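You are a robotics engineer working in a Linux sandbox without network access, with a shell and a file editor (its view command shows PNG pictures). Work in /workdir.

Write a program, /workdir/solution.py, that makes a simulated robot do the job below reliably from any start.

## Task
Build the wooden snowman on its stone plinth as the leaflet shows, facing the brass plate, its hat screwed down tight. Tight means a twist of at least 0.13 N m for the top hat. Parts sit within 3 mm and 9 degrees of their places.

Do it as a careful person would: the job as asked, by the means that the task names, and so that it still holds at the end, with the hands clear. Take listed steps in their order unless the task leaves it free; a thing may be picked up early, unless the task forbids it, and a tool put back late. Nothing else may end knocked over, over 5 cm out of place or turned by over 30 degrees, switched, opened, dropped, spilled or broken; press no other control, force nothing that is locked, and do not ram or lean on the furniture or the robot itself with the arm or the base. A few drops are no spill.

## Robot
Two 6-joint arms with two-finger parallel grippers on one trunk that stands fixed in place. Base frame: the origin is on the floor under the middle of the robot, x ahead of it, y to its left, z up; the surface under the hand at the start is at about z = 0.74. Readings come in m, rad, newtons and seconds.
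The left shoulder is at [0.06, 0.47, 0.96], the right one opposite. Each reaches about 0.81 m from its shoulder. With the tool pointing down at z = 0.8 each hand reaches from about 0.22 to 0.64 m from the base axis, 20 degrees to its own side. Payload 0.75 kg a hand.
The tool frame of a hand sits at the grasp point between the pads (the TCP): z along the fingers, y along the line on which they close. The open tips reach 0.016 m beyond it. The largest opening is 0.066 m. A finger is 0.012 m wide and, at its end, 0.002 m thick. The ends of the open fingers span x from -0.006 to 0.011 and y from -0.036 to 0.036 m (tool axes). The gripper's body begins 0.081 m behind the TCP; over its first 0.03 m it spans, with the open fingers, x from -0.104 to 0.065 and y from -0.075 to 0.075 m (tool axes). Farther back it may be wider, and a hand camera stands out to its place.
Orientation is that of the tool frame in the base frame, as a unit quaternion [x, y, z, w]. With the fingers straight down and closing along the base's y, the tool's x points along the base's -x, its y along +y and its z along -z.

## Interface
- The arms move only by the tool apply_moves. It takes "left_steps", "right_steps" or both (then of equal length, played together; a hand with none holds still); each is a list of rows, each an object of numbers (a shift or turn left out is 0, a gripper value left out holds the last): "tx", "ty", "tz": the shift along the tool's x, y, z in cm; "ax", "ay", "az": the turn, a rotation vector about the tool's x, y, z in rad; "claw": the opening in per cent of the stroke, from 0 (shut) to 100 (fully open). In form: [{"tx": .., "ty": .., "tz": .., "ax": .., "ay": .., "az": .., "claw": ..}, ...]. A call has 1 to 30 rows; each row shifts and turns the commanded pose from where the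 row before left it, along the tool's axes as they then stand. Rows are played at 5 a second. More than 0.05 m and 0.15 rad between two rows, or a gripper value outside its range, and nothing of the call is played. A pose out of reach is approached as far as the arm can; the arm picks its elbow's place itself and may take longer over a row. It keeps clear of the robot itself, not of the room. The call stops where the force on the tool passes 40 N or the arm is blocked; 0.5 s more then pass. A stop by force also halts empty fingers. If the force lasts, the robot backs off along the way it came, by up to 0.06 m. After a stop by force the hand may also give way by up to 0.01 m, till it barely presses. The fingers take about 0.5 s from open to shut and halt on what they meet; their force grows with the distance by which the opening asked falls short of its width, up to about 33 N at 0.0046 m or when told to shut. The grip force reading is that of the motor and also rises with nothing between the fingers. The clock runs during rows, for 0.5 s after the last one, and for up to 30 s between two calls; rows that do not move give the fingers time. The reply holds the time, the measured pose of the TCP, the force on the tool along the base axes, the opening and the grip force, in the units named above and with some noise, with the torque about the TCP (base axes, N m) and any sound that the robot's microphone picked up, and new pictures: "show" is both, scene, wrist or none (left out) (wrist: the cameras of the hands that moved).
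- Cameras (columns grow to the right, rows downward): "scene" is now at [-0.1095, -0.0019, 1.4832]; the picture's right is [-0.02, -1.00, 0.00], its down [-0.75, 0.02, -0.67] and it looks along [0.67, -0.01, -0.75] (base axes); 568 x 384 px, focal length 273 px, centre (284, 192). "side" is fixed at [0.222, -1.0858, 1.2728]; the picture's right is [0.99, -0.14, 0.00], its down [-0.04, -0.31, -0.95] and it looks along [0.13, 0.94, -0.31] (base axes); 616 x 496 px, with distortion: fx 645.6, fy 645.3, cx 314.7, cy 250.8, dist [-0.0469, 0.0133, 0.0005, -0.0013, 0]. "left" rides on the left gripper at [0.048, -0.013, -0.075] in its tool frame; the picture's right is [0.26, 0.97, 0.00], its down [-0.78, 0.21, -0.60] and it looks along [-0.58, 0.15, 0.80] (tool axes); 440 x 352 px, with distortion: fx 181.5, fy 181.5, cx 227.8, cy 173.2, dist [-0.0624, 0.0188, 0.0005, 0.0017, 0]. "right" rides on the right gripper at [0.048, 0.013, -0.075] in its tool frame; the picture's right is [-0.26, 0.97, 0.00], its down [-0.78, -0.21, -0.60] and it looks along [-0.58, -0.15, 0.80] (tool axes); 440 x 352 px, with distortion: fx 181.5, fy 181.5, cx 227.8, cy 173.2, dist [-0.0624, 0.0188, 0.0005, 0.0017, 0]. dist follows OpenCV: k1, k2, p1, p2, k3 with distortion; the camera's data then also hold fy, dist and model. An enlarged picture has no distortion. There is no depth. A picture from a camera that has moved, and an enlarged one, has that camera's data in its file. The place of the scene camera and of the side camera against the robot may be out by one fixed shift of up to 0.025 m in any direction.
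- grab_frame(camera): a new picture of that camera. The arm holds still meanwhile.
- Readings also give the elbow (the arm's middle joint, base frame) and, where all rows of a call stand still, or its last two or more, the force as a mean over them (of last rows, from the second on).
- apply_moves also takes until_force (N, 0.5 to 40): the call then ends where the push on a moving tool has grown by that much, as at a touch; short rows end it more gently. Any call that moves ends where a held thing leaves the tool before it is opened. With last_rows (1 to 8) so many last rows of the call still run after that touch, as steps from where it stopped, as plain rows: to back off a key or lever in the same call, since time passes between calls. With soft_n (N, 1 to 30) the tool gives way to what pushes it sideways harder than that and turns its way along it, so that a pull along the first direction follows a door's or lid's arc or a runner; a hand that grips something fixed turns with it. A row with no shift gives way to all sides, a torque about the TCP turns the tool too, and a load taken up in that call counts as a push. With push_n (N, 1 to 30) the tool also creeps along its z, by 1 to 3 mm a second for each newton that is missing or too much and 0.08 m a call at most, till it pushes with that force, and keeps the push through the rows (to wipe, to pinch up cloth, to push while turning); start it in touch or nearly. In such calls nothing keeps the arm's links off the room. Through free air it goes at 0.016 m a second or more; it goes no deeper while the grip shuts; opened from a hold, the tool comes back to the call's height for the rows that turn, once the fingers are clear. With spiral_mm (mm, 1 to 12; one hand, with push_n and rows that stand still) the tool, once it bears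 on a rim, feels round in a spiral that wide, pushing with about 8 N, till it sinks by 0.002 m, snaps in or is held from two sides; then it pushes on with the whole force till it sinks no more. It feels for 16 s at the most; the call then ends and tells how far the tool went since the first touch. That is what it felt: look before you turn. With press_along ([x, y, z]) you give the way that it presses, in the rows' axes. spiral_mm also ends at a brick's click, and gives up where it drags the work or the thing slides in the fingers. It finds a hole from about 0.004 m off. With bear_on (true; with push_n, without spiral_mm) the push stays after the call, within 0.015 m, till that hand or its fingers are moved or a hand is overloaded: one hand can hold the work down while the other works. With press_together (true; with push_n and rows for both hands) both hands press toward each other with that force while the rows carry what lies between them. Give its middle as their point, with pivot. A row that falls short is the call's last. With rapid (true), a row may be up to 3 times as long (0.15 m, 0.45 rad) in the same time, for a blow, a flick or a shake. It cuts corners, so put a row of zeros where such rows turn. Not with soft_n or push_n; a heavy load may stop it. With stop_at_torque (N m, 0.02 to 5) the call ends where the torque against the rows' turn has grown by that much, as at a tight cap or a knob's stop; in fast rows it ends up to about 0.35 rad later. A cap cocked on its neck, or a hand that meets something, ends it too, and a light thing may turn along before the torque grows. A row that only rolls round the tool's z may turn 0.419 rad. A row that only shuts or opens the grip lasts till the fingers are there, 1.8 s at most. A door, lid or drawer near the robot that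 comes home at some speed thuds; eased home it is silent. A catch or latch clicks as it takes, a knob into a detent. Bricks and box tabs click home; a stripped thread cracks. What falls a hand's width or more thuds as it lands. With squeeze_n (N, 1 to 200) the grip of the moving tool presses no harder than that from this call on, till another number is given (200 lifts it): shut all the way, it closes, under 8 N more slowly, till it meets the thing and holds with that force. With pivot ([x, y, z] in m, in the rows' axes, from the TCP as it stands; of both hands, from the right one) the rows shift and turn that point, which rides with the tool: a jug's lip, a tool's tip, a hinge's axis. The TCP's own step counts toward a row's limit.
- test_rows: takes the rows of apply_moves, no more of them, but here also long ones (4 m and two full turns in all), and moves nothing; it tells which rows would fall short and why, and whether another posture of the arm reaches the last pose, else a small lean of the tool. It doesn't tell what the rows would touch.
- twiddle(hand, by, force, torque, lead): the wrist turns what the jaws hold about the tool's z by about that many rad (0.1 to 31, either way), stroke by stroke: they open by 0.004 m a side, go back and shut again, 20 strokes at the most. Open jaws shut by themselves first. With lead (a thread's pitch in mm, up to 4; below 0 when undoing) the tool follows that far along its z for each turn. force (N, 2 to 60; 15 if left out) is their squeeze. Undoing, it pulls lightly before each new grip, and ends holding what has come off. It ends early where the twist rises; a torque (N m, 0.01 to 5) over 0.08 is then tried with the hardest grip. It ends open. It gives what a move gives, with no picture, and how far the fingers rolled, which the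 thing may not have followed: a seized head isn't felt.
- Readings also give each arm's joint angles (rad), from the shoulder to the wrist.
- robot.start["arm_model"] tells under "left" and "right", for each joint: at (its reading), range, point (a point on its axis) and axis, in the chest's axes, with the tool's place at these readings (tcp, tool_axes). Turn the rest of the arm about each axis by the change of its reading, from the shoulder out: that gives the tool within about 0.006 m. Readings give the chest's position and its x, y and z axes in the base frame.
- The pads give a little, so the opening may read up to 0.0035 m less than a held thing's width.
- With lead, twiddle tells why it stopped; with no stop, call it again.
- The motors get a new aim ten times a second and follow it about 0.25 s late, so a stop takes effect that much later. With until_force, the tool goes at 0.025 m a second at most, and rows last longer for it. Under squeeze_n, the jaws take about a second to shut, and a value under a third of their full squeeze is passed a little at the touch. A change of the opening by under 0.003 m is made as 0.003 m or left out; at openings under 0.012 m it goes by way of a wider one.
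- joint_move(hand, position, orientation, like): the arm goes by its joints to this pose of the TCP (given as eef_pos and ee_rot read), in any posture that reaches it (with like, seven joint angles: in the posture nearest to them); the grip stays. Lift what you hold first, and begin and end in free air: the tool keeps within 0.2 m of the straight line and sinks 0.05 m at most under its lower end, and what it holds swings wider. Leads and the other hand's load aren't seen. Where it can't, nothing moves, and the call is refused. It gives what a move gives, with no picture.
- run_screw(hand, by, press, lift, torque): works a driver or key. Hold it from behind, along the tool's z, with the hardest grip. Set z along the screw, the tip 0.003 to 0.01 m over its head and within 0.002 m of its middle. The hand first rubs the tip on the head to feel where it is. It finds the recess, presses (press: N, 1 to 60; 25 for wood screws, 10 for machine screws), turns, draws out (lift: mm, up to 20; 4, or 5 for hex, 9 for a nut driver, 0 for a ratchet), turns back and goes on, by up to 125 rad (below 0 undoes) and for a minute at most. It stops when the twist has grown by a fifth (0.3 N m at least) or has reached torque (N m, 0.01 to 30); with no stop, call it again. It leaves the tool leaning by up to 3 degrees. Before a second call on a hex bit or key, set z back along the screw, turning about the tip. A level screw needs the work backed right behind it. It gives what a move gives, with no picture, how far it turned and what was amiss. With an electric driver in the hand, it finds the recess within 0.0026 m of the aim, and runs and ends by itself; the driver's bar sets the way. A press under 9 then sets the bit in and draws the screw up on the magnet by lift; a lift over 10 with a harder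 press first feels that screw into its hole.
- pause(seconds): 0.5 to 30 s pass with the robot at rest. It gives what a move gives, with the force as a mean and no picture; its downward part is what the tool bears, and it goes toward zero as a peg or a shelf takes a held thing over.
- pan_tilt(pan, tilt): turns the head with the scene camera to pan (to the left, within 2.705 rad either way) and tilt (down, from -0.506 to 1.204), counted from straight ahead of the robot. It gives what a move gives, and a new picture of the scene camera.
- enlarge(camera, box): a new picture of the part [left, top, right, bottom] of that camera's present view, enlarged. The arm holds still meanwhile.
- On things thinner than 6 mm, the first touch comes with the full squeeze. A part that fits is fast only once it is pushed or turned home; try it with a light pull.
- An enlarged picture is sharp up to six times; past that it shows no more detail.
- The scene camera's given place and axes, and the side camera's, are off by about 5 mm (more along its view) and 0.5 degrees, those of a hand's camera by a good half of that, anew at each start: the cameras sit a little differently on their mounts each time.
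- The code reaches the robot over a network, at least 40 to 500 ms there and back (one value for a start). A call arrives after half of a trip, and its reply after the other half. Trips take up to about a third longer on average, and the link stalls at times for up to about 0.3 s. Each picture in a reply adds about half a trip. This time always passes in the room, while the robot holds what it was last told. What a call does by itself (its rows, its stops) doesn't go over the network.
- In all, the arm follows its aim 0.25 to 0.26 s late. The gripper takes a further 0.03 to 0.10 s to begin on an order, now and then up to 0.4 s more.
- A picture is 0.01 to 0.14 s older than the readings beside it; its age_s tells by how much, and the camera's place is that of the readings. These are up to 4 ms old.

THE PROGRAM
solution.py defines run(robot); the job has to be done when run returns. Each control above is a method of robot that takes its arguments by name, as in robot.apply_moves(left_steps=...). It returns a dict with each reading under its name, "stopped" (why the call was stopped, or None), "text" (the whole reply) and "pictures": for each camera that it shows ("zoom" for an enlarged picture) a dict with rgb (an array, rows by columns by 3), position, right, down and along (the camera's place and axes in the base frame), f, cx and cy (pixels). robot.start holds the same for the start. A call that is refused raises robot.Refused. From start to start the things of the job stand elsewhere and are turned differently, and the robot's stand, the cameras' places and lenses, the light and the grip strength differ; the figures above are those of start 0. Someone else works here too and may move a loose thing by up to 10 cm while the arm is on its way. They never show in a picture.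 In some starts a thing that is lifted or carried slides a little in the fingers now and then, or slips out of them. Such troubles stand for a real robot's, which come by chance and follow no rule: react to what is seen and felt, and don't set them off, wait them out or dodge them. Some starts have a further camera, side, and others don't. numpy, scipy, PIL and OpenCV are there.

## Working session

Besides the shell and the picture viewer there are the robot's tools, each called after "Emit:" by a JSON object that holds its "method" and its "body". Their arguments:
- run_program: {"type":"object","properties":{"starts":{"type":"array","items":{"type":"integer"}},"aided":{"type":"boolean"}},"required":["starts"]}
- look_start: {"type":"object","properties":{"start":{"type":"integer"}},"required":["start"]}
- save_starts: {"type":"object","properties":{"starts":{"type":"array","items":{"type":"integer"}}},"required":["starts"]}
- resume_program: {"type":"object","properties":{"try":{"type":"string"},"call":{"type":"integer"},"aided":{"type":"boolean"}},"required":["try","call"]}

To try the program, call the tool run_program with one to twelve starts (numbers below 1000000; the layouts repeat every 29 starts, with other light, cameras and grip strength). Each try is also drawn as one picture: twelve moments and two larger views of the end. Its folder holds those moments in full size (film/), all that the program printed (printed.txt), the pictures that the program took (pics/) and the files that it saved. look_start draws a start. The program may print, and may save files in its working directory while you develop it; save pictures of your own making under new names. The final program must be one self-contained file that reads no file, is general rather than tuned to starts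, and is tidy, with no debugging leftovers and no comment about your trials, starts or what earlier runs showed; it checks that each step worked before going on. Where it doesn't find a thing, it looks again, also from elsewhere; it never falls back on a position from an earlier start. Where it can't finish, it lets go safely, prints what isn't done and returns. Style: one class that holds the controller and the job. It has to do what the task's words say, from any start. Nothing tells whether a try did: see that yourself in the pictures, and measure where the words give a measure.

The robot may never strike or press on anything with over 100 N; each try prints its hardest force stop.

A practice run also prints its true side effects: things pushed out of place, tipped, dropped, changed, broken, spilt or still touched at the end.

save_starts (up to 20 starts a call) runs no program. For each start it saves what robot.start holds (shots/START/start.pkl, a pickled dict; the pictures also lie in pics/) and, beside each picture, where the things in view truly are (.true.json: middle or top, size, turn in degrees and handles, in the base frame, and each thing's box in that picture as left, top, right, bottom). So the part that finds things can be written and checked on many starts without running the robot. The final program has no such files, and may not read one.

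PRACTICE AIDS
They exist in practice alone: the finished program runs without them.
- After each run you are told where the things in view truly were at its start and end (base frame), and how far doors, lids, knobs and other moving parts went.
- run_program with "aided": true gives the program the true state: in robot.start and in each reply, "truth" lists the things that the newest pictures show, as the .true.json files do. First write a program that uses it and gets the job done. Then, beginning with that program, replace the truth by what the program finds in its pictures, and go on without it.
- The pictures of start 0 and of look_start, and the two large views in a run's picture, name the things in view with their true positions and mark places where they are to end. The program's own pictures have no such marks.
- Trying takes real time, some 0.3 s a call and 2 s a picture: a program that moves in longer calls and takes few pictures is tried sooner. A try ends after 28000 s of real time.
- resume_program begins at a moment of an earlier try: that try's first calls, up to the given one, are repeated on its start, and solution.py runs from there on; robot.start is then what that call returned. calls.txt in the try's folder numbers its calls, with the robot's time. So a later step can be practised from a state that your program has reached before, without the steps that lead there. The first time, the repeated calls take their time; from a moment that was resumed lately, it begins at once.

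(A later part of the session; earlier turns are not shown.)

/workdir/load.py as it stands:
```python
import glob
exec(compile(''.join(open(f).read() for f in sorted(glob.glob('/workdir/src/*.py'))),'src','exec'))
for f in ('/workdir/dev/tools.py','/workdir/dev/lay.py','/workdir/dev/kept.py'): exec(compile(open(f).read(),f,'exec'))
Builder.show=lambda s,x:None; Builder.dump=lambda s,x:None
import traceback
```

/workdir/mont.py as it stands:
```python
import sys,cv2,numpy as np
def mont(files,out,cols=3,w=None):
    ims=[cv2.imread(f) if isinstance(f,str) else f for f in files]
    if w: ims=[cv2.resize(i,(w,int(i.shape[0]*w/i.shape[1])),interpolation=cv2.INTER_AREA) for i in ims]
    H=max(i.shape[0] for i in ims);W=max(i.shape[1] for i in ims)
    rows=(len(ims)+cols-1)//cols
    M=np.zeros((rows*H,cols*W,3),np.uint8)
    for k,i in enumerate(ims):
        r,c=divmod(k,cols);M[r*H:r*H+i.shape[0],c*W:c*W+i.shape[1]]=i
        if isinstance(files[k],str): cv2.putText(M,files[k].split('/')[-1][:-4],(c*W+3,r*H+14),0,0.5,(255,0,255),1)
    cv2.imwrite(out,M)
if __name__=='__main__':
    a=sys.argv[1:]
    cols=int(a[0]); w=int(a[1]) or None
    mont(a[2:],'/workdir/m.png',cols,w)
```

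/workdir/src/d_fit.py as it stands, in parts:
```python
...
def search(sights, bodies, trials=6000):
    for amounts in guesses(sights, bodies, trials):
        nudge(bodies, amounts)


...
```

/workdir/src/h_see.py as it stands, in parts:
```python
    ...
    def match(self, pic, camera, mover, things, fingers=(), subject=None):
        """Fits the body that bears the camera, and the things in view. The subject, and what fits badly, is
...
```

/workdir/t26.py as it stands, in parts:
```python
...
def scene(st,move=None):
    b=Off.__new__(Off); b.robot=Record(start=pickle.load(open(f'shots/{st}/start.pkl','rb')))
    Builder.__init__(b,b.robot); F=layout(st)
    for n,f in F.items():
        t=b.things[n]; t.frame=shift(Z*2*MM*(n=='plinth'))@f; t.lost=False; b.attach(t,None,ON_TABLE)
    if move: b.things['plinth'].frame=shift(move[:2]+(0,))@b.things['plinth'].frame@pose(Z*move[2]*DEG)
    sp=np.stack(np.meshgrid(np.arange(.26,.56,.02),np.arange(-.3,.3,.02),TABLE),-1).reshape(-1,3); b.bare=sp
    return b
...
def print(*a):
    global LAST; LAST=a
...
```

View /workdir/runs/043_start35/film.png

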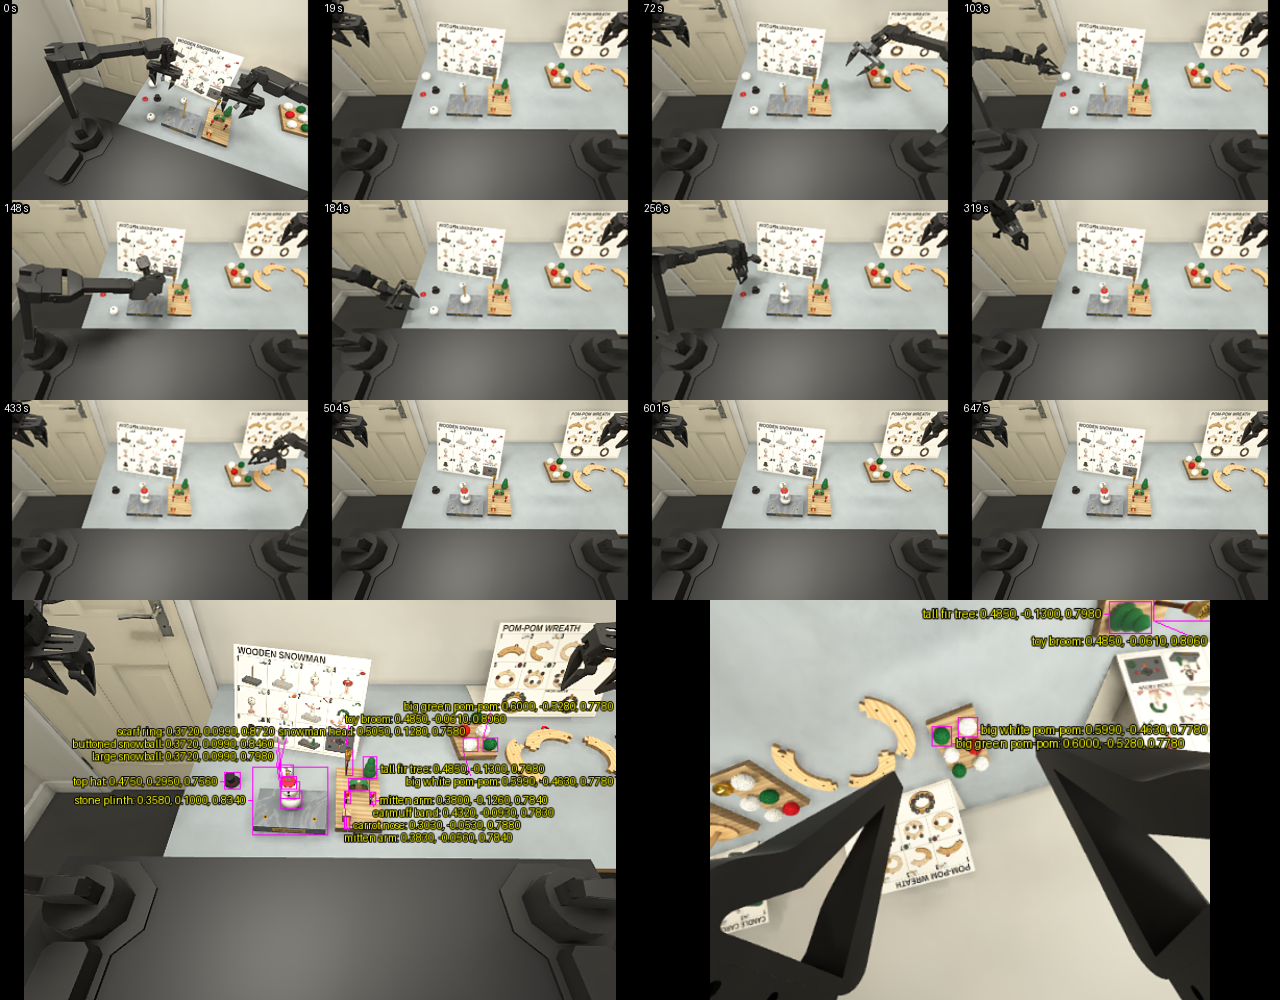

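```bash
cd /workdir; grep -n -A150 "===== earmuffs" runs/043_start42/log.txt | grep -v 'joints off' | cut -c1-200 | head -105
```

```text
455:===== earmuffs c 384 t 
457-  [172 c387] block:136/1.00 plinth:95/0.77 largeb:21/0.90 earmuf:47/0.98 tree:47/0.81 broom:45/0.93 [-0.04  0.13 -0.07 -0.45  0.01  0.41]
458-inspect earmuffs [ 0.   -0.    0.07 -0.21 -0.02  0.  ] 0.8073622753526292
459-PLAN earmuffs 1.6623794409594275 right 30.000000000000004 0.02
461-  [173 c391] block:216/0.99 plinth:47/0.87 largeb:13/0.62 head:16/1.00 righta:28/0.86 earmuf:55/0.87 tree:67/0.72 broom:13/0.85 [ 0.17 -0.11  0.09 -0.07 -0.05  0.76]
462-approach [-0.01  0.13 -0.16  0.73 -0.34 -0.91]
464-  [174 c393] block:199/0.95 plinth:46/0.91 largeb:14/0.57 button:14/0.93 scarf:11/0.73 head:20/0.95 righta:31/0.81 earmuf:66/0.94 tree:58/0.66 broom:10/0.80 [ 0.09 -0.33 -0.16 -1.14 -0.59 -0.01]
466-  [175 c395] block:174/0.97 plinth:42/0.86 largeb:14/0.57 button:14/0.86 scarf:11/0.64 head:22/1.00 righta:32/0.81 earmuf:74/0.89 tree:65/0.58 broom:12/0.83 [-0.03 -0.06 -0.03 -0.17  0.05  0.05]
467-take off 1 [-0.12  0.02  0.28] [ 0.04 -0.27 -0.51]
468-width 0.0197 0.02
470-  [176 c399] block:80/0.76 plinth:23/1.00 earmuf:147/0.90 tree:39/0.97 broom:21/0.95 [ 0.03  0.02 -0.04 -0.15 -0.11  0.07]
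471-in hand [-1.59  0.26  0.45 -0.36 -0.65  0.18] 0.0192
472-PLACE 0 0 1.151638596253832
474-      refind earmuffs 30.9 37.3 [-0.13  0.48 -0.49 -0.16 -0.28] True
475-  [177 c402] block:212/0.95 plinth:59/0.85 largeb:15/1.00 button:43/0.86 scarf:23/0.70 head:64/0.94 nose:28/0.82 leftar:30/0.83 earmuf:53/0.96 hat:22/0.91 tree:30/0.77 broom:38/0.97 [ 0.03 -0.01  
477-  [178 c404] block:217/0.95 plinth:69/0.84 largeb:27/1.00 button:44/0.82 scarf:25/0.72 head:41/0.88 nose:31/0.84 leftar:60/0.92 earmuf:52/0.98 hat:25/0.88 tree:31/0.71 broom:36/0.94 [-0.34 -0.29  
479-  [179 c406] block:48/1.00 plinth:35/0.94 scarf:31/0.90 head:87/0.93 nose:78/0.92 earmuf:147/0.89 hat:81/0.98 [ 0.02  0.07 -0.04  0.08 -0.21  0.11]
480-steer 22.5 [ 0.54 -0.11 -0.24  0.56  0.21 20.9 ] [0. 0.] 179.8
481-  [180 c408] block:50/1.00 plinth:36/0.89 button:24/0.88 scarf:44/0.84 head:44/0.93 nose:60/0.93 earmuf:130/0.88 hat:93/0.97 [ 0.01 -0.09 -0.04 -0.09  0.23 -0.42]
482-steer 7.0 [ 0.14  0.3   0.19 -0.88  0.37  8.72] [0. 0.] 179.8
483-  [181 c410] block:58/1.00 plinth:36/0.97 button:32/0.78 scarf:51/0.78 head:27/0.93 nose:51/0.96 earmuf:121/0.86 hat:98/0.92 [-0.06 -0.02  0.    0.01  0.08 -0.23]
484-steer 5.9 [0.07 0.09 0.1  0.08 0.25 5.88] [0. 0.] 179.7
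485-  [182 c412] block:56/1.00 plinth:34/0.88 button:39/0.79 scarf:51/0.78 head:23/0.91 nose:53/0.91 earmuf:120/0.87 hat:98/0.92 [ 0.02  0.05  0.02  0.5  -0.12  0.28]
486-steer 3.1 [-0.03 -0.22 -0.35 -0.14  0.49  3.86] [0. 0.] 179.7
487-  [183 c414] block:61/1.00 plinth:35/0.91 button:39/0.79 scarf:50/0.80 head:26/0.96 nose:48/0.92 earmuf:119/0.87 hat:97/0.87 [-0.03 -0.05 -0.04 -0.31  0.05 -0.17]
488-steer 1.1 [ 0.    0.26  0.08  0.15 -0.2   3.07] [0. 0.] 179.7
489-  [184 c416] block:59/1.00 plinth:44/0.84 button:13/0.69 scarf:30/0.93 head:94/0.99 nose:85/0.86 earmuf:137/0.93 hat:85/0.98 [ 0.01 -0.03  0.02 -0.03 -0.18 -0.03]
490-MEND []
492-  [185 c418] block:58/1.00 plinth:39/0.90 button:13/0.77 scarf:31/0.90 head:92/0.97 nose:79/0.89 earmuf:142/0.87 hat:74/1.00 [-0.04  0.05  0.04 -0.26  0.39  0.07]
493-steer 22.5 [ 0.03  0.13 -0.38 -0.46 -0.25 24.26] [0. 0.] 179.8
494-  [186 c420] block:49/1.00 plinth:36/0.89 button:25/0.76 scarf:46/0.83 head:42/0.93 nose:61/0.93 earmuf:119/0.92 hat:94/0.98 [ 0.05  0.02 -0.05  0.15 -0.1   0.05]
495-steer 7.0 [-0.11  0.04 -0.18 -1.38  0.84  7.9 ] [0. 0.] 179.8
496-  [187 c422] block:56/1.00 plinth:36/0.97 button:35/0.83 scarf:52/0.81 head:26/0.88 nose:56/0.96 earmuf:126/0.89 hat:99/0.90 [ 0.01  0.01  0.03  0.02 -0.19 -0.1 ]
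497-steer 6.0 [-0.28  0.07  0.13  0.1   0.11  5.79] [0. 0.] 179.8
498-  [188 c424] block:61/1.00 plinth:36/0.92 button:40/0.80 scarf:49/0.82 head:25/0.96 nose:54/0.87 earmuf:117/0.88 hat:92/0.89 [-0.03 -0.02 -0.01 -0.02  0.17 -0.  ]
499-steer 3.0 [-0.   -0.09  0.25  0.05  0.16  3.73] [0. 0.] 179.7
500-  [189 c426] block:55/1.00 plinth:32/0.94 button:33/0.82 scarf:52/0.83 head:25/0.92 nose:50/0.94 earmuf:122/0.84 hat:98/0.90 [ 0.01 -0.01  0.02 -0.09 -0.07 -0.01]
501-steer 0.9 [-0.2   0.41  0.06 -0.24 -0.36  3.49] [0. 0.] 179.7
502-  [190 c428] block:61/1.00 plinth:44/0.89 button:16/0.81 scarf:30/0.93 head:93/0.98 nose:82/0.82 earmuf:138/0.93 hat:88/0.98 [-0.01 -0.04 -0.02  0.13 -0.11 -0.08]
503-MEND []
505-  [191 c430] block:53/1.00 plinth:34/0.94 scarf:29/0.86 head:86/0.97 nose:76/0.93 earmuf:138/0.90 hat:78/1.00 [ 0.02  0.02  0.03 -0.2  -0.05  0.34]
506-steer 22.5 [ 0.04 -0.08  0.14 -0.2  -1.53 23.12] [ 1.09 -0.16] 179.8
508-  [192 c432] block:50/1.00 plinth:39/0.95 button:13/0.92 scarf:32/0.94 head:81/0.96 nose:77/0.92 earmuf:145/0.90 hat:85/0.96 [-0.01  0.01 -0.03  0.03  0.2  -0.13]
509-steer 21.5 [ 0.14 -0.26 -0.11  1.11  0.05 20.89] [ 1.09 -0.16] 179.8
510-  [193 c434] block:52/1.00 plinth:36/0.86 button:29/0.86 scarf:53/0.81 head:29/0.97 nose:60/0.90 earmuf:124/0.85 hat:92/0.97 [-0.03 -0.03  0.06 -0.02  0.04 -0.16]
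511-steer 7.0 [ 0.04  0.04  0.14 -0.62  0.37  7.8 ] [ 1.09 -0.16] 179.8
512-  [194 c436] block:57/1.00 plinth:35/0.91 button:40/0.80 scarf:49/0.82 head:23/0.87 nose:53/0.92 earmuf:124/0.88 hat:92/0.92 [ 0.03  0.01 -0.06  0.12 -0.12 -0.1 ]
513-steer 5.0 [-0.1  -0.05  0.24 -0.41 -0.11  4.6 ] [ 1.09 -0.16] 179.8
514-  [195 c438] block:58/1.00 plinth:35/0.94 button:45/0.84 scarf:52/0.81 head:27/0.93 nose:53/0.92 earmuf:115/0.87 hat:92/0.91 [-0.02  0.02 -0.    0.24  0.07  0.13]
515-steer 1.8 [-0.11  0.39  0.57 -0.69 -0.34  3.4 ] [ 1.09 -0.16] 179.8
516-  [196 c440] block:58/1.00 plinth:34/0.94 button:42/0.83 scarf:47/0.81 head:22/0.91 nose:54/0.93 earmuf:119/0.87 hat:98/0.90 [ 0.01 -0.05 -0.04 -0.09 -0.18  0.06]
517-steer 0.6 [-0.34 -0.06 -0.14 -0.68 -0.04  3.17] [ 1.09 -0.16] 179.8
518-  [197 c442] block:66/1.00 plinth:44/0.84 button:12/0.83 scarf:30/0.93 head:94/0.99 nose:85/0.79 earmuf:141/0.92 hat:77/1.00 [ 0.02 -0.01  0.03  0.02 -0.11  0.11]
519-MEND []
520-Starting afresh: the earmuffs does not go in.
521-
523-  [198 c445] earmuf:50/1.00 [-0.04  0.02  0.01 -0.32  0.26 -0.07]
526-  [199 c460] block:365/0.96 leafle:235/0.91 plinth:234/0.97 hat:66/0.98 [0. 0. 0. 0. 0. 0.]
527-seek earmuffs [0.52, 0.36, 0.25, 0.33, 0.24, 0.42, 0.18, 0.38, 0.35, 0.51, 0.22, 0.15]
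528-seek earmuffs [0.52, 0.36, 0.25, 0.33, 0.24, 0.42, 0.18, 0.38, 0.35, 0.51, 0.22, 0.15]
530-  [200 c463] plinth:160/0.95 largeb:36/0.92 button:51/0.90 [0. 0. 0. 0. 0. 0.]
531-seek earmuffs [0.59, 0.23, 0.41, 0.39, 0.21, 0.32, 0.28, 0.0, 0.22, 0.21, 0.26, 0.3]
533-  [201 c467] plinth:163/0.94 largeb:32/1.00 button:43/0.93 scarf:17/0.71 head:36/0.94 nose:32/0.94 leftar:47/0.91 righta:46/0.85 hat:27/0.96 [-0.17  0.05  0.13  0.24  0.59  0.23]
534-seek earmuffs [0.14, 0.28, 0.26, 0.26, 0.1, 0.36, 0.23, 0.19, 0.29, 0.23, 0.23, 0.38]
536-  [202 c471] plinth:117/0.79 largeb:23/1.00 button:29/0.79 scarf:15/0.93 head:19/0.89 nose:28/0.82 leftar:52/0.90 hat:41/0.98 [ 0.05 -0.21 -0.05 -0.92  0.29  0.32]
537-seek earmuffs [0.45, 0.41, 0.45, 0.54, 0.43, 0.3, 0.3, 0.29, 0.33, 0.16, 0.2, 0.18]
539-  [203 c475] hat:46/0.96 [-0.1   0.    0.04  0.82  0.18 -0.07]
540-seek earmuffs [0.36, 0.26, 0.28, 0.26, 0.3, 0.33, 0.36, 0.45, 0.31, 0.38, 0.31, 0.32]
542-seek earmuffs [0.44, 0.35, 0.46, 0.37, 0.32, 0.35, 0.33, 0.32, 0.33, 0.28, 0.33, 0.52]
545-  [204 c485] block:120/0.93 plinth:120/0.71 largeb:29/1.00 button:22/0.86 scarf:11/0.82 leftar:35/0.97 tree:19/0.89 broom:22/0.55 [0. 0. 0. 0. 0. 0.]
546-seek earmuffs [0.33, 0.45, 0.25, 0.0, 0.3, 0.38, 0.31, 0.21, 0.28, 0.36, 0.31, 0.26]
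548-  [205 c489] block:101/0.98 plinth:105/0.90 largeb:18/0.94 [ 0.18 -0.2   0.32 -0.06 -2.93  1.9 ]
549-seek earmuffs [0.21, 0.26, 0.27, 0.24, 0.26, 0.15, 0.26, 0.14, 0.23, 0.12, 0.16, 0.14]
550-Starting afresh: the earmuffs is nowhere to be seen.
551-
553-  [206 c501] block:366/0.96 leafle:235/0.92 plinth:234/0.97 hat:66/0.97 [-0.12  0.07 -0.08  0.64  0.72 -0.11]
554-seek earmuffs [0.55, 0.32, 0.21, 0.33, 0.28, 0.45, 0.2, 0.25, 0.47, 0.16, 0.2, 0.52]
555-seek earmuffs [0.55, 0.32, 0.21, 0.33, 0.28, 0.45, 0.2, 0.25, 0.47, 0.16, 0.2, 0.52]
557-  [207 c504] plinth:160/0.94 largeb:35/1.00 button:51/0.98 nose:12/0.83 [-0.12  0.07 -0.08  0.64  0.72 -0.11]
558-seek earmuffs [0.43, 0.41, 0.26, 0.25, 0.27, 0.23, 0.0, 0.3, 0.39, 0.24, 0.32, 0.25]
560-  [208 c508] plinth:163/0.94 largeb:31/1.00 button:44/0.91 scarf:18/0.78 head:37/0.97 nose:32/0.97 leftar:51/0.98 righta:41/0.88 hat:26/1.00 [ 0.21 -0.05  0.21  0.19 -0.59 -1.45]
561-seek earmuffs [0.19, 0.21, 0.38, 0.26, 0.15, 0.29, 0.14, 0.33, 0.22, 0.09, 0.35, 0.33]
563-  [209 c512] plinth:119/0.74 largeb:24/1.00 button:29/0.79 scarf:13/0.85 head:12/0.92 nose:31/0.90 leftar:54/0.91 hat:40/0.95 [ 0.05 -0.04 -0.06 -0.37  0.58  0.58]
564-seek earmuffs [0.48, 0.52, 0.32, 0.44, 0.35, 0.3, 0.44, 0.39, 0.39, 0.22, 0.33, 0.26]
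566-  [210 c516] hat:49/0.94 [-0.1  -0.01 -0.02  0.16  0.02 -0.06]
567-seek earmuffs [0.27, 0.32, 0.32, 0.45, 0.27, 0.31, 0.33, 0.3, 0.33, 0.36, 0.31, 0.35]
569-seek earmuffs [0.47, 0.41, 0.37, 0.31, 0.31, 0.32, 0.32, 0.31, 0.32, 0.36, 0.33, 0.28]
572-  [211 c526] block:123/0.94 plinth:116/0.75 largeb:30/1.00 button:23/0.96 scarf:13/0.62 leftar:32/0.91 tree:21/1.00 broom:22/0.59 [0. 0. 0. 0. 0. 0.]
573-seek earmuffs [0.43, 0.6, 0.46, 0.5, 0.46, 0.31, 0.34, 0.24, 0.35, 0.22, 0.08, 0.25]
575-  [212 c530] block:99/0.98 plinth:103/0.94 largeb:16/0.94 [ 0.01 -0.12  0.09 -1.2  -0.5   0.16]
576-seek earmuffs [0.34, 0.18, 0.22, 0.22, 0.25, 0.14, 0.17, 0.33, 0.0, 0.16, 0.23, 0.0]
577-Starting afresh: the earmuffs is nowhere to be seen.
578-
580-  [213 c542] block:367/0.97 leafle:235/0.92 plinth:235/0.97 hat:66/0.97 [-0.13  0.05 -0.08  0.56  0.73 -0.26]
581-seek earmuffs [0.52, 0.3, 0.22, 0.29, 0.4, 0.22, 0.21, 0.3, 0.46, 0.23, 0.54, 0.14]
582-seek earmuffs [0.52, 0.3, 0.22, 0.29, 0.4, 0.22, 0.21, 0.3, 0.46, 0.23, 0.54, 0.14]
584-  [214 c545] plinth:154/0.94 largeb:34/0.97 button:53/0.91 nose:11/0.82 [-0.13  0.05 -0.08  0.56  0.73 -0.26]
585-seek earmuffs [0.62, 0.44, 0.28, 0.31, 0.29, 0.23, 0.28, 0.0, 0.31, 0.24, 0.27, 0.24]
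587-  [215 c549] plinth:162/0.94 largeb:28/1.00 button:40/0.93 scarf:19/0.84 head:37/0.95 nose:33/0.88 leftar:44/0.98 righta:43/0.88 hat:26/0.92 [ 0.1  -0.12  0.17 -0.16 -0.27 -0.88]
588-seek earmuffs [0.15, 0.22, 0.33, 0.21, 0.12, 0.17, 0.17, 0.17, 0.12, 0.36, 0.29, 0.04]
590-  [216 c553] plinth:111/0.82 largeb:22/1.00 button:32/0.91 scarf:12/0.75 head:22/0.95 nose:31/0.77 leftar:46/0.89 hat:44/0.95 [-0.06  0.   -0.13  0.14  0.97  0.62]
591-seek earmuffs [0.48, 0.46, 0.38, 0.4, 0.42, 0.28, 0.17, 0.29, 0.32, 0.27, 0.33, 0.17]
593-  [217 c557] hat:46/0.96 [-0.11 -0.   -0.09  0.24 -0.08  0.17]
594-seek earmuffs [0.35, 0.33, 0.41, 0.36, 0.23, 0.41, 0.3, 0.44, 0.33, 0.46, 0.32, 0.38]
596-seek earmuffs [0.39, 0.41, 0.45, 0.31, 0.36, 0.29, 0.32, 0.33, 0.34, 0.29, 0.32, 0.31]
```

```bash
cd /workdir; grep -n -A22 "===== hat" runs/043_start40/log.txt | grep -v 'joints off' | cut -c1-200 | head -30; grep -h "^seek" runs/03[689]*/log.txt runs/043*/log.txt | awk '{n=$2; s=$0; sub(/.*\[/,"",s); sub(/\]/,"",s); k=split(s,a,", "); m=0; for(i=1;i<=k;i++) if(a[i]>m) m=a[i]; r[n]=r[n]" "m} END{for(n in r) print n":"r[n]}'; grep "^seek" runs/043_start35/log.txt
```

```text
698:===== hat c 616 t 
700-  [254 c620] block:96/1.00 plinth:133/0.83 largeb:25/1.00 button:20/0.90 leftar:65/0.89 hat:38/0.84 [ 0.01 -0.02  0.02 -0.32 -0.07 -0.12]
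701-inspect hat [ 0.    0.   -0.    0.18 -0.07  0.  ] 4.942854809883058
702-PLAN hat 3.7463197721390253 right 35.000000000000014 0.0305
704-  [255 c623] plinth:40/1.00 largeb:18/1.00 hat:88/0.00 [-0.04 -0.06  0.02 -0.4   0.42  0.24]
705-  [256 c623] plinth:40/1.00 largeb:18/1.00 [-0.04 -0.06  0.02 -0.4   0.42  0.24]
706-Starting afresh: the hat is not where it was.
707-
709-      refind hat -21.3 -11.7 [ 0.    0.   12.    3.61  0.  ] False
710-  [257 c638] block:419/0.98 leafle:223/0.89 plinth:373/0.92 hat:41/0.12 [-0.08 -0.02  0.01 -0.48 -0.39 -0.45]
711-  [258 c638] block:420/0.98 leafle:223/0.89 plinth:373/0.92 [-0.08 -0.02  0.01 -0.48 -0.39 -0.45]
712-seek hat [0.42, 0.44, 0.96]
714-  [259 c642] block:163/0.96 plinth:121/0.64 leftar:20/1.00 hat:55/0.96 tree:49/0.90 broom:43/0.95 [-0.08 -0.02  0.01 -0.48 -0.39 -0.45]
715-inspect hat [0.   0.   0.   0.1  0.19 0.  ] 4.006245124802025
716-Starting afresh: no grip for the hat.
717-
719-  [260 c658] block:418/0.98 leafle:223/0.90 plinth:373/0.92 hat:54/0.96 [ 0.06  0.31  0.01 -0.7   0.06 -0.55]
scarf: 0.91 0.9 0.92 0.88 0.9 0.91 0.91 0.88 0.96 0.95 0.94 0.89 0.91 0.93 0.93 0.98
block: 0.86 0.84 0.83 0.86 0.87 0.86 0.84 0.8 0.87 0.86 0.86 0.82 0.87 0.85 0.85 0.86
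hat: 0.97 0.99 1.0 0.95 0.95 0.84 1.0 0.96 0.98 0.99 1.0 0.96 1.0 0.98 0.99 0.96 0.99
buttoned: 0.94 0.92 0.99 0.93 0.92 1.0 0.99 1.0 0.93 0.93 1.0 0.99 0.97 0.91 0.96 0.94
large: 0.98 1.0 1.0 0.99 0.97 1.0 0.97 1.0 0.97 1.0 0.99 1.0 0.94 1.0 1.0 1.0 1.0 1.0 1.0 0.97 1.0 0.97
leaflet: 1.0 1.0 1.0 1.0 0.88 0.74 0.91 0.85 0.89 0.88 0.93 0.84 0.86 0.92 0.91 0.9
plinth: 0.61 0.93 0.92 0.9 0.96 0.9 0.92 0.94 0.97 0.93 0.91 0.92 0.96 0.91 0.97 0.92 0.98
earmuffs: 0.52 0.52 0.59 0.38 0.54 0.45 0.52 0.45 0.27 0.55 0.55 0.43 0.38 0.52 0.45 0.47 0.6 0.34 0.54 0.54 0.62 0.36 0.48 0.46 0.45 0.52 0.34 0.54 0.54 0.55 0.31 0.43 0.48 0.53 0.47 0.33 0.54 0.54 0.55 0.37 0.43 0.48 0.43 0.5 0.32 0.55 0.55 0.5 0.39 0.5 0.38 0.44 0.42 0.31 0.49 0.49 0.5 0.41 0.44 0.45 0.55 0.5 0.33
head: 0.89 0.85 0.99 0.91 0.94 0.97 0.97 0.93 0.92 0.94 1.0 0.92 0.66 0.95 1.0 0.93
seek block [0.87, 0.47, 0.86, 0.49, 0.31, 0.23, 0.7, 0.29, 0.33, 0.28, 0.41, 0.34]
seek leaflet [0.86, 0.74, 0.66, 0.76, 0.83, 0.55, 0.8, 0.6, 0.49, 0.48, 0.66, 0.28]
seek plinth [0.91]
seek large ball [1.0]
seek buttoned ball [0.97]
seek scarf [0.91]
seek head [0.5, 0.41, 0.46, 0.66, 0.54, 0.46, 0.32, 0.42, 0.45, 0.42, 0.44, 0.35]
seek hat [1.0]
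```

```bash
cd /workdir; for r in 043_start38 043_start40 039_start30 039_start34 039_start43 039_start40 038_start32 038_start43; do echo "# $r"; awk '/===== earmuffs/{f=1} /===== hat/{if(f)exit} f' runs/$r/log.txt | grep -e ^PLAN -e ^steer -e ^left -e MEND -e "^in hand"| awk '/^steer/{gsub(/[\[\]]/," "); printf "%s>%s ",$2,$8; next}{print}' | cut -c1-200; done; python3 mont.py 2 900 runs/043_start42/ov/{176,183,184,196}.jpg
```

```text
# 043_start38
PLAN earmuffs 2.487339296682191 right 50.00000000000001 0.02
in hand [ 0.85  0.99  0.53 -0.46  1.06  0.24] 0.0192
22.5>21.76 7.0>7.16 6.0>2.46 -0.3>1.31 -1.0>1.42 -3.0>0.63 left [-0.11  0.12 -0.02 -0.02 -0.11  0.54]
# 043_start40
PLAN earmuffs 3.254225449951212 right 59.99999999999999 0.022
in hand [-0.54  0.42  0.36 -0.47  0.24  0.2 ] 0.0205
22.5>22.57 7.0>6.74 3.9>3.85 1.0>2.26 -0.5>1.58 -1.0>1.28 -3.0>0.64 left [-0.01  0.09  0.07 -0.    0.01  0.68]
# 039_start30
PLAN earmuffs 1.653754894194144 right 30.000000000000004 0.02
in hand [ 0.14  0.84 -1.15 -0.29 -1.    0.16] 0.0192
22.5>21.7 7.0>6.16 3.4>3.24 0.4>2. -0.8>1.44 -1.0>1.28 -3.0>1.12 left [-0.05  0.17 -0.46 -0.    0.14  0.36]
# 039_start34
PLAN earmuffs 2.835334808209062 right 59.99999999999999 0.02
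in hand [ 1.02  0.21 -0.73 -0.65  0.19  0.08] 0.0192
22.5>22.74 7.0>8.64 5.8>6.55 3.7>4.81 2.0>2.34 -0.5>1. -1.0>1.31 -3.0>1.09 left [ 0.1   0.1   0.83 -0.01 -0.02  1.06]
# 039_start43
PLAN earmuffs 2.048502407023124 right 30.000000000000004 0.057
in hand [-0.77 -0.48  0.63 -1.15 -0.29  0.45] 0.0582
22.5>20.05 7.0>8.27 5.5>5.47 2.7>3.49 0.7>2.69 MEND []
22.5>22.56 7.0>8.03 5.2>5.35 2.5>3.07 0.3>2.62 MEND []
22.5>21.45 7.0>8.4 5.6>6.44 3.6>4.46 1.7>2.84 0.0>1.38 -1.0>1.39 -3.0>1.36 left [-0.5   0.04 -0.12 -0.06 -0.01  0.93]
# 039_start40
PLAN earmuffs 1.899362845917634 right 50.00000000000001 0.02
in hand [-0.08  0.71  0.77 -0.87  0.4  -0.1 ] 0.0192
22.5>23.14 7.0>7.96 5.2>6.06 3.3>3.3 0.5>0.84 -1.0>0.95 left [-0.03  0.11 -0.05 -0.    0.06  0.7 ]
# 038_start32
PLAN earmuffs 2.693967088704429 right 19.999999999999993 0.02
in hand [-0.21 -0.29  0.12 -0.72  0.3  -0.17] 0.0192
22.5>25.15 7.0>5.34 -0.0>1.06 -1.0>1.04 -3.0>1.24 left [ 0.17  0.39  0.15 -0.03  0.05  0.34]
# 038_start43
PLAN earmuffs 2.1381638042195314 right 30.000000000000004 0.057
in hand [0.48 1.01 0.88 0.15 0.08 0.63] 0.0584
22.5>20.14 7.0>6.2 6.0>4.58 5.5>6.25 -0.0>1.48 -1.0>1.4 -3.0>1.46 left [-0.67 -0.15  0.34 -0.08  0.02  1.19]
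```

View /workdir/m.png

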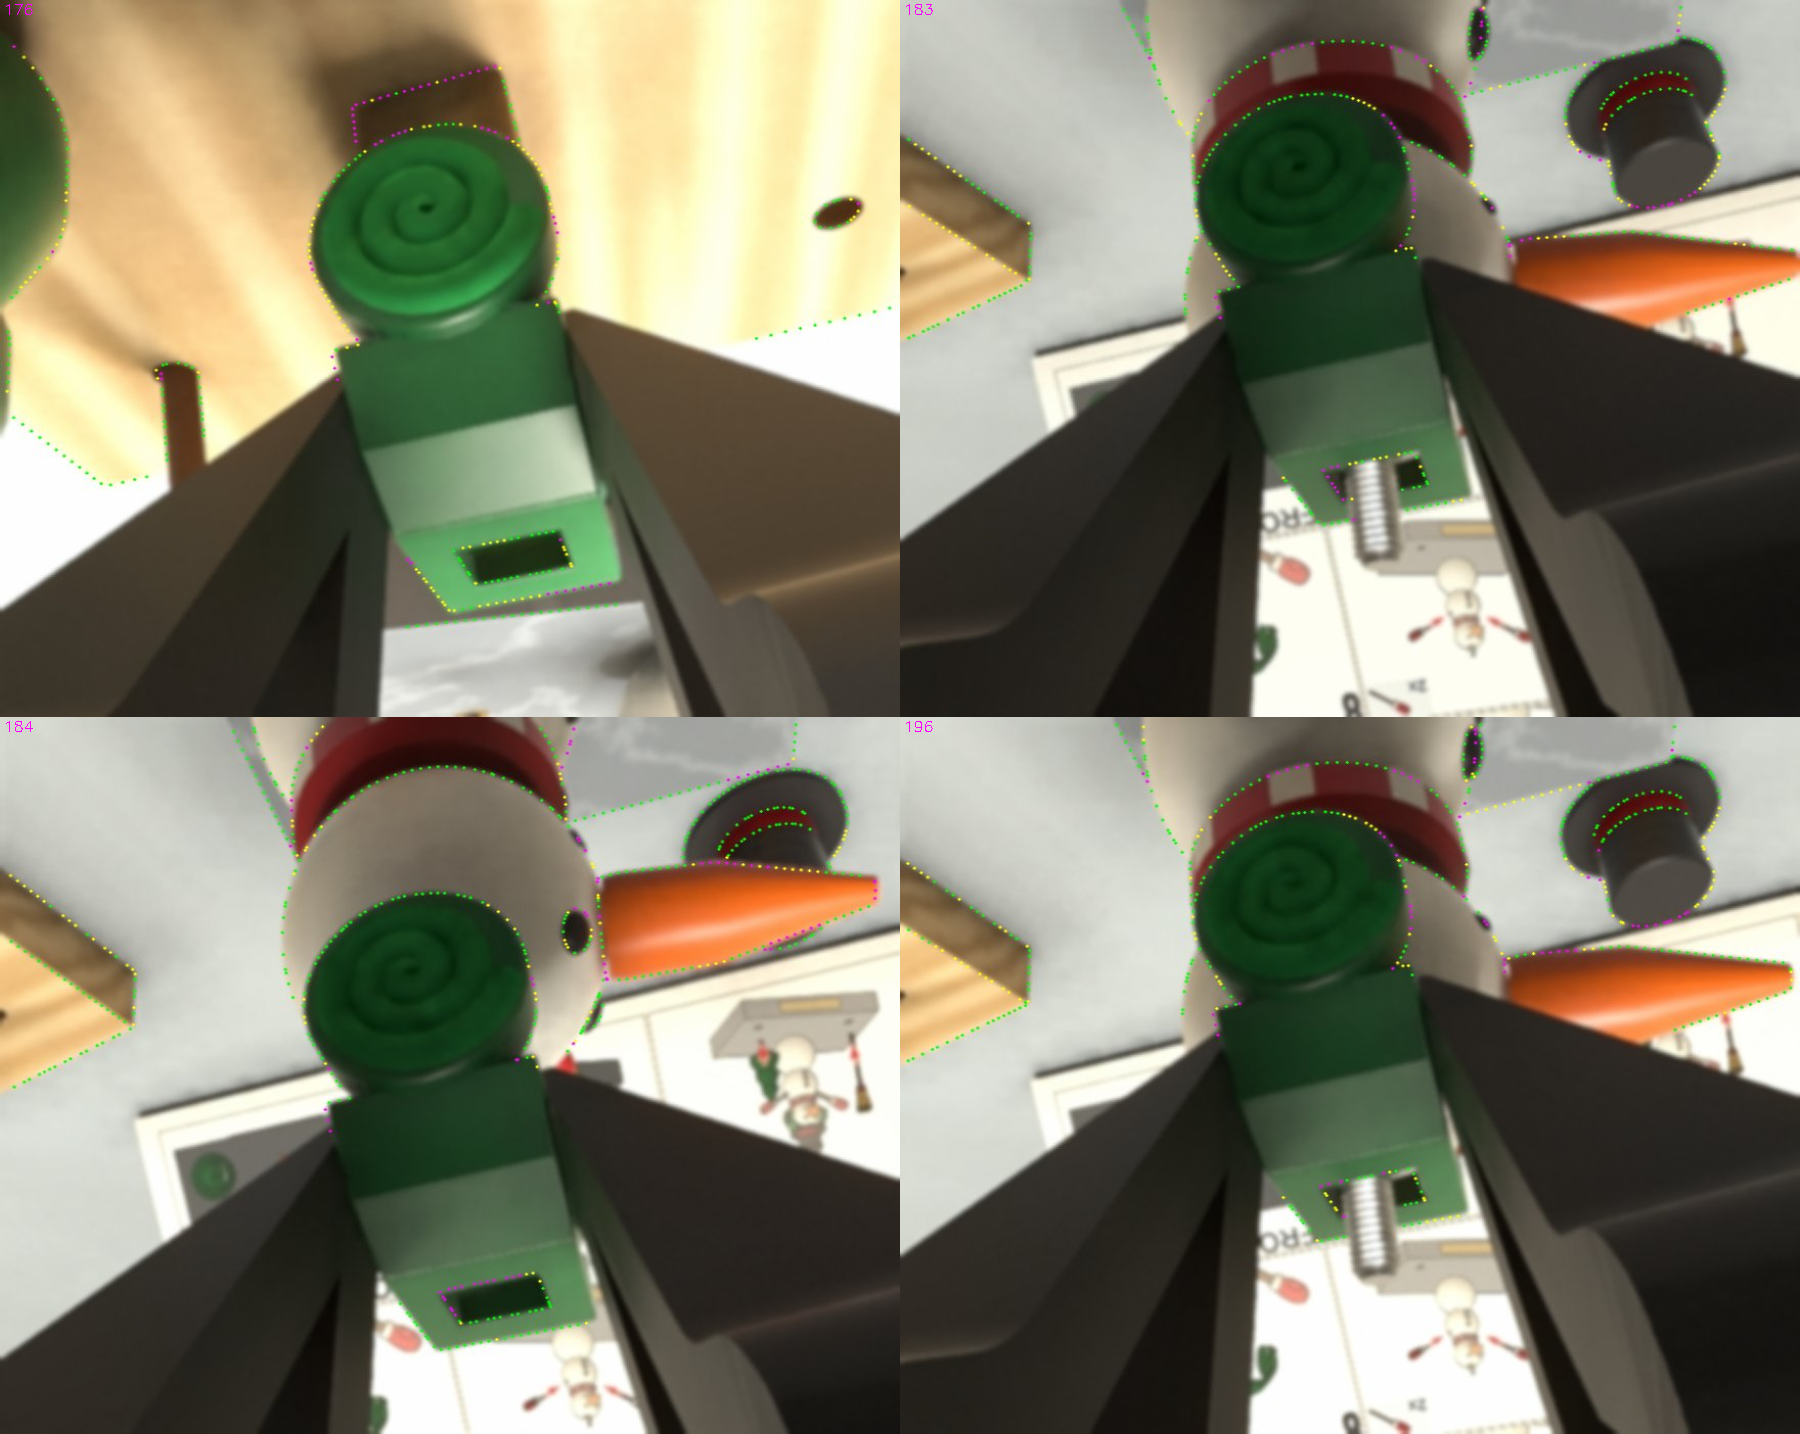

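```bash
cd /workdir; python3 - <<'EOF'
import re,glob,collections,json
R=collections.defaultdict(list)
for f in sorted(glob.glob('runs/03[689]_*/log.txt')+glob.glob('runs/043_*/log.txt')):
    L=open(f).read().split('\n'); last=''
    for l in L:
        if l.startswith('  ['): last=l
        m=re.match(r'inspect (.*?) \[',l)
        if m:
            k=m.group(1).replace(' ','')[:6]; s=re.search(k+r':(\d+)/([\d.]+)',last)
            if s: R[k].append(float(s.group(2)))
for k,v in R.items(): print(k,len(v),sorted(v)[:14])
import numpy as np
for s in range(20):
    fs=glob.glob(f'shots/{s}/pics/*scene.true.json')
    if not fs: continue
    T=json.load(open(fs[0])); T=T['things'] if isinstance(T,dict) else T
    g=lambda key:[np.round(t.get('centre',t.get('middle'))[:2],2).tolist() for t in T if key in t['name']]
    print(s,'pl',g('plinth'),'bl',g('trimmings'),'loose',g('snowball'),g('head'),g('scarf'),g('top hat'),'pom',g('white pom')[:1])
EOF
cat t26.py | head -40
```

```text
largeb 21 [0.96, 0.98, 1.0, 1.0, 1.0, 1.0, 1.0, 1.0, 1.0, 1.0, 1.0, 1.0, 1.0, 1.0]
button 14 [0.91, 0.93, 0.94, 0.96, 0.96, 0.96, 0.96, 0.96, 0.97, 0.97, 0.97, 0.97, 0.98, 0.98]
hat 20 [0.74, 0.84, 0.87, 0.93, 0.93, 0.95, 0.96, 0.98, 0.98, 0.98, 0.98, 0.98, 1.0, 1.0]
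scarf 15 [0.79, 1.0, 1.0, 1.0, 1.0, 1.0, 1.0, 1.0, 1.0, 1.0, 1.0, 1.0, 1.0, 1.0]
head 19 [0.42, 0.44, 0.47, 0.48, 0.49, 0.51, 0.76, 0.78, 0.97, 0.98, 0.98, 0.98, 0.98, 0.98]
nose 19 [0.59, 0.62, 0.62, 0.64, 0.67, 0.67, 0.72, 0.73, 0.76, 0.81, 0.86, 0.93, 0.96, 1.0]
leftar 34 [0.79, 0.89, 0.9, 0.93, 0.95, 0.96, 0.96, 0.98, 1.0, 1.0, 1.0, 1.0, 1.0, 1.0]
righta 38 [0.85, 0.89, 0.92, 0.93, 0.93, 0.93, 0.96, 0.97, 0.98, 0.98, 0.98, 0.98, 0.98, 1.0]
earmuf 12 [0.64, 0.65, 0.7, 0.71, 0.81, 0.85, 0.87, 0.88, 0.95, 0.96, 0.98, 0.98]
broom 25 [0.41, 0.46, 0.46, 0.47, 0.48, 0.48, 0.5, 0.5, 0.52, 0.52, 0.53, 0.55, 0.56, 0.56]
tree 9 [1.0, 1.0, 1.0, 1.0, 1.0, 1.0, 1.0, 1.0, 1.0]
0 pl [[0.44, 0.05]] bl [[0.42, -0.18]] loose [[0.28, 0.22], [0.36, 0.32]] [[0.44, 0.25]] [[0.49, 0.32]] [[0.52, 0.22]] pom []
1 pl [[0.42, -0.11]] bl [[0.42, -0.31]] loose [[0.33, 0.01], [0.36, 0.08]] [[0.33, 0.21]] [[0.4, 0.19]] [[0.5, 0.06]] pom []
2 pl [[0.4, 0.12]] bl [[0.34, -0.14]] loose [[0.28, 0.19], [0.37, 0.37]] [[0.47, 0.28]] [[0.37, 0.29]] [[0.54, 0.18]] pom []
3 pl [[0.3, 0.05]] bl [[0.36, -0.17]] loose [[0.37, 0.3], [0.47, 0.25]] [[0.47, 0.17]] [[0.33, 0.21]] [[0.24, 0.25]] pom [[0.48, -0.51]]
4 pl [[0.39, -0.1]] bl [[0.38, -0.29]] loose [[0.27, 0.09], [0.52, 0.17]] [[0.42, 0.18]] [[0.54, -0.04]] [[0.35, 0.09]] pom [[0.53, -0.66]]
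5 pl [[0.39, 0.12]] bl [[0.34, -0.12]] loose [[0.42, 0.28], [0.26, 0.36]] [[0.53, 0.08]] [[0.28, 0.29]] [[0.58, 0.38]] pom []
6 pl [[0.36, 0.1]] bl [[0.41, -0.09]] loose [[0.57, 0.37], [0.32, 0.27]] [[0.5, 0.13]] [[0.44, 0.37]] [[0.48, 0.3]] pom []
7 pl [[0.42, 0.07]] bl [[0.44, -0.19]] loose [[0.33, 0.25], [0.51, 0.25]] [[0.56, 0.14]] [[0.52, 0.34]] [[0.58, 0.02]] pom []
8 pl [[0.38, 0.0]] bl [[0.41, -0.23]] loose [[0.53, 0.09], [0.28, 0.26]] [[0.43, 0.28]] [[0.36, 0.21]] [[0.51, 0.19]] pom []
9 pl [[0.36, 0.11]] bl [[0.36, -0.12]] loose [[0.42, 0.4], [0.28, 0.38]] [[0.52, 0.19]] [[0.42, 0.28]] [[0.62, 0.26]] pom []
10 pl [[0.3, 0.05]] bl [[0.36, -0.16]] loose [[0.28, 0.22], [0.26, 0.33]] [[0.48, 0.3]] [[0.46, 0.21]] [[0.37, 0.23]] pom []
11 pl [[0.43, 0.04]] bl [[0.42, -0.16]] loose [[0.44, 0.22], [0.35, 0.22]] [[0.59, 0.23]] [[0.46, 0.32]] [[0.55, -0.01]] pom []
12 pl [[0.37, 0.11]] bl [[0.35, -0.07]] loose [[0.33, 0.26], [0.43, 0.33]] [[0.55, 0.11]] [[0.51, 0.33]] [[0.54, 0.24]] pom [[0.53, -0.46]]
13 pl [[0.37, -0.08]] bl [[0.42, -0.32]] loose [[0.32, 0.1], [0.43, 0.08]] [[0.37, 0.2]] [[0.52, 0.13]] [[0.52, -0.02]] pom []
14 pl [[0.4, 0.07]] bl [[0.33, -0.1]] loose [[0.38, 0.25], [0.42, 0.37]] [[0.56, 0.23]] [[0.46, 0.3]] [[0.55, 0.32]] pom []
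15 pl [[0.44, 0.05]] bl [[0.39, -0.16]] loose [[0.35, 0.26], [0.58, 0.27]] [[0.59, 0.18]] [[0.44, 0.24]] [[0.56, -0.13]] pom []
16 pl [[0.42, 0.05]] bl [[0.36, -0.17]] loose [[0.54, 0.27], [0.26, 0.2]] [[0.43, 0.22]] [[0.53, 0.17]] [[0.34, 0.21]] pom []
17 pl [[0.46, 0.06]] bl [[0.4, -0.16]] loose [[0.4, 0.21], [0.56, 0.27]] [[0.47, 0.21]] [[0.48, 0.31]] [[0.38, 0.3]] pom []
18 pl [[0.39, -0.0]] bl [[0.44, -0.23]] loose [[0.52, 0.2], [0.55, 0.06]] [[0.34, 0.18]] [[0.64, 0.26]] [[0.38, 0.27]] pom []
19 pl [[0.39, 0.1]] bl [[0.35, -0.14]] loose [[0.36, 0.27], [0.34, 0.38]] [[0.54, 0.2]] [[0.44, 0.39]] [[0.48, 0.28]] pom []
exec(open('load.py').read()); exec(open('dev/replay.py').read())
import sys
def scene(st,move=None):
    b=Off.__new__(Off); b.robot=Record(start=pickle.load(open(f'shots/{st}/start.pkl','rb')))
    Builder.__init__(b,b.robot); F=layout(st)
    for n,f in F.items():
        t=b.things[n]; t.frame=shift(Z*2*MM*(n=='plinth'))@f; t.lost=False; b.attach(t,None,ON_TABLE)
    if move: b.things['plinth'].frame=shift(move[:2]+(0,))@b.things['plinth'].frame@pose(Z*move[2]*DEG)
    sp=np.stack(np.meshgrid(np.arange(.26,.56,.02),np.arange(-.3,.3,.02),TABLE),-1).reshape(-1,3); b.bare=sp
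    return b
def study(st,move=None):
    b=scene(st,move); out=[]
    if b.things['plinth'].lost or b.things['block'].lost: return
    for n in PARTS:
        t=b.things[n]
        if not t.lost:
            try: b.choose_grip(t); out.append(f'{LAST[2]:.1f}{LAST[3][0]}{LAST[4]:.0f}')
            except Trouble as e: out.append('NONE')
        else: out.append('?')
        g=b.goal(t); t.lost=False; t.parent=g.base; t.frame=g.seat; t.bed=g.entry
        if n=='hat':
            try: b.choose_stroke(t); out.append(f'S{LAST[1]:.1f}')
            except Trouble: out.append('SNONE')
    import builtins; builtins.print(st,' '.join(f'{o:>8}' for o in out),flush=True)
def print(*a):
    global LAST; LAST=a
if __name__=='__main__':
    for st in eval(sys.argv[1]): study(st,eval(sys.argv[2]) if len(sys.argv)>2 else None)
```

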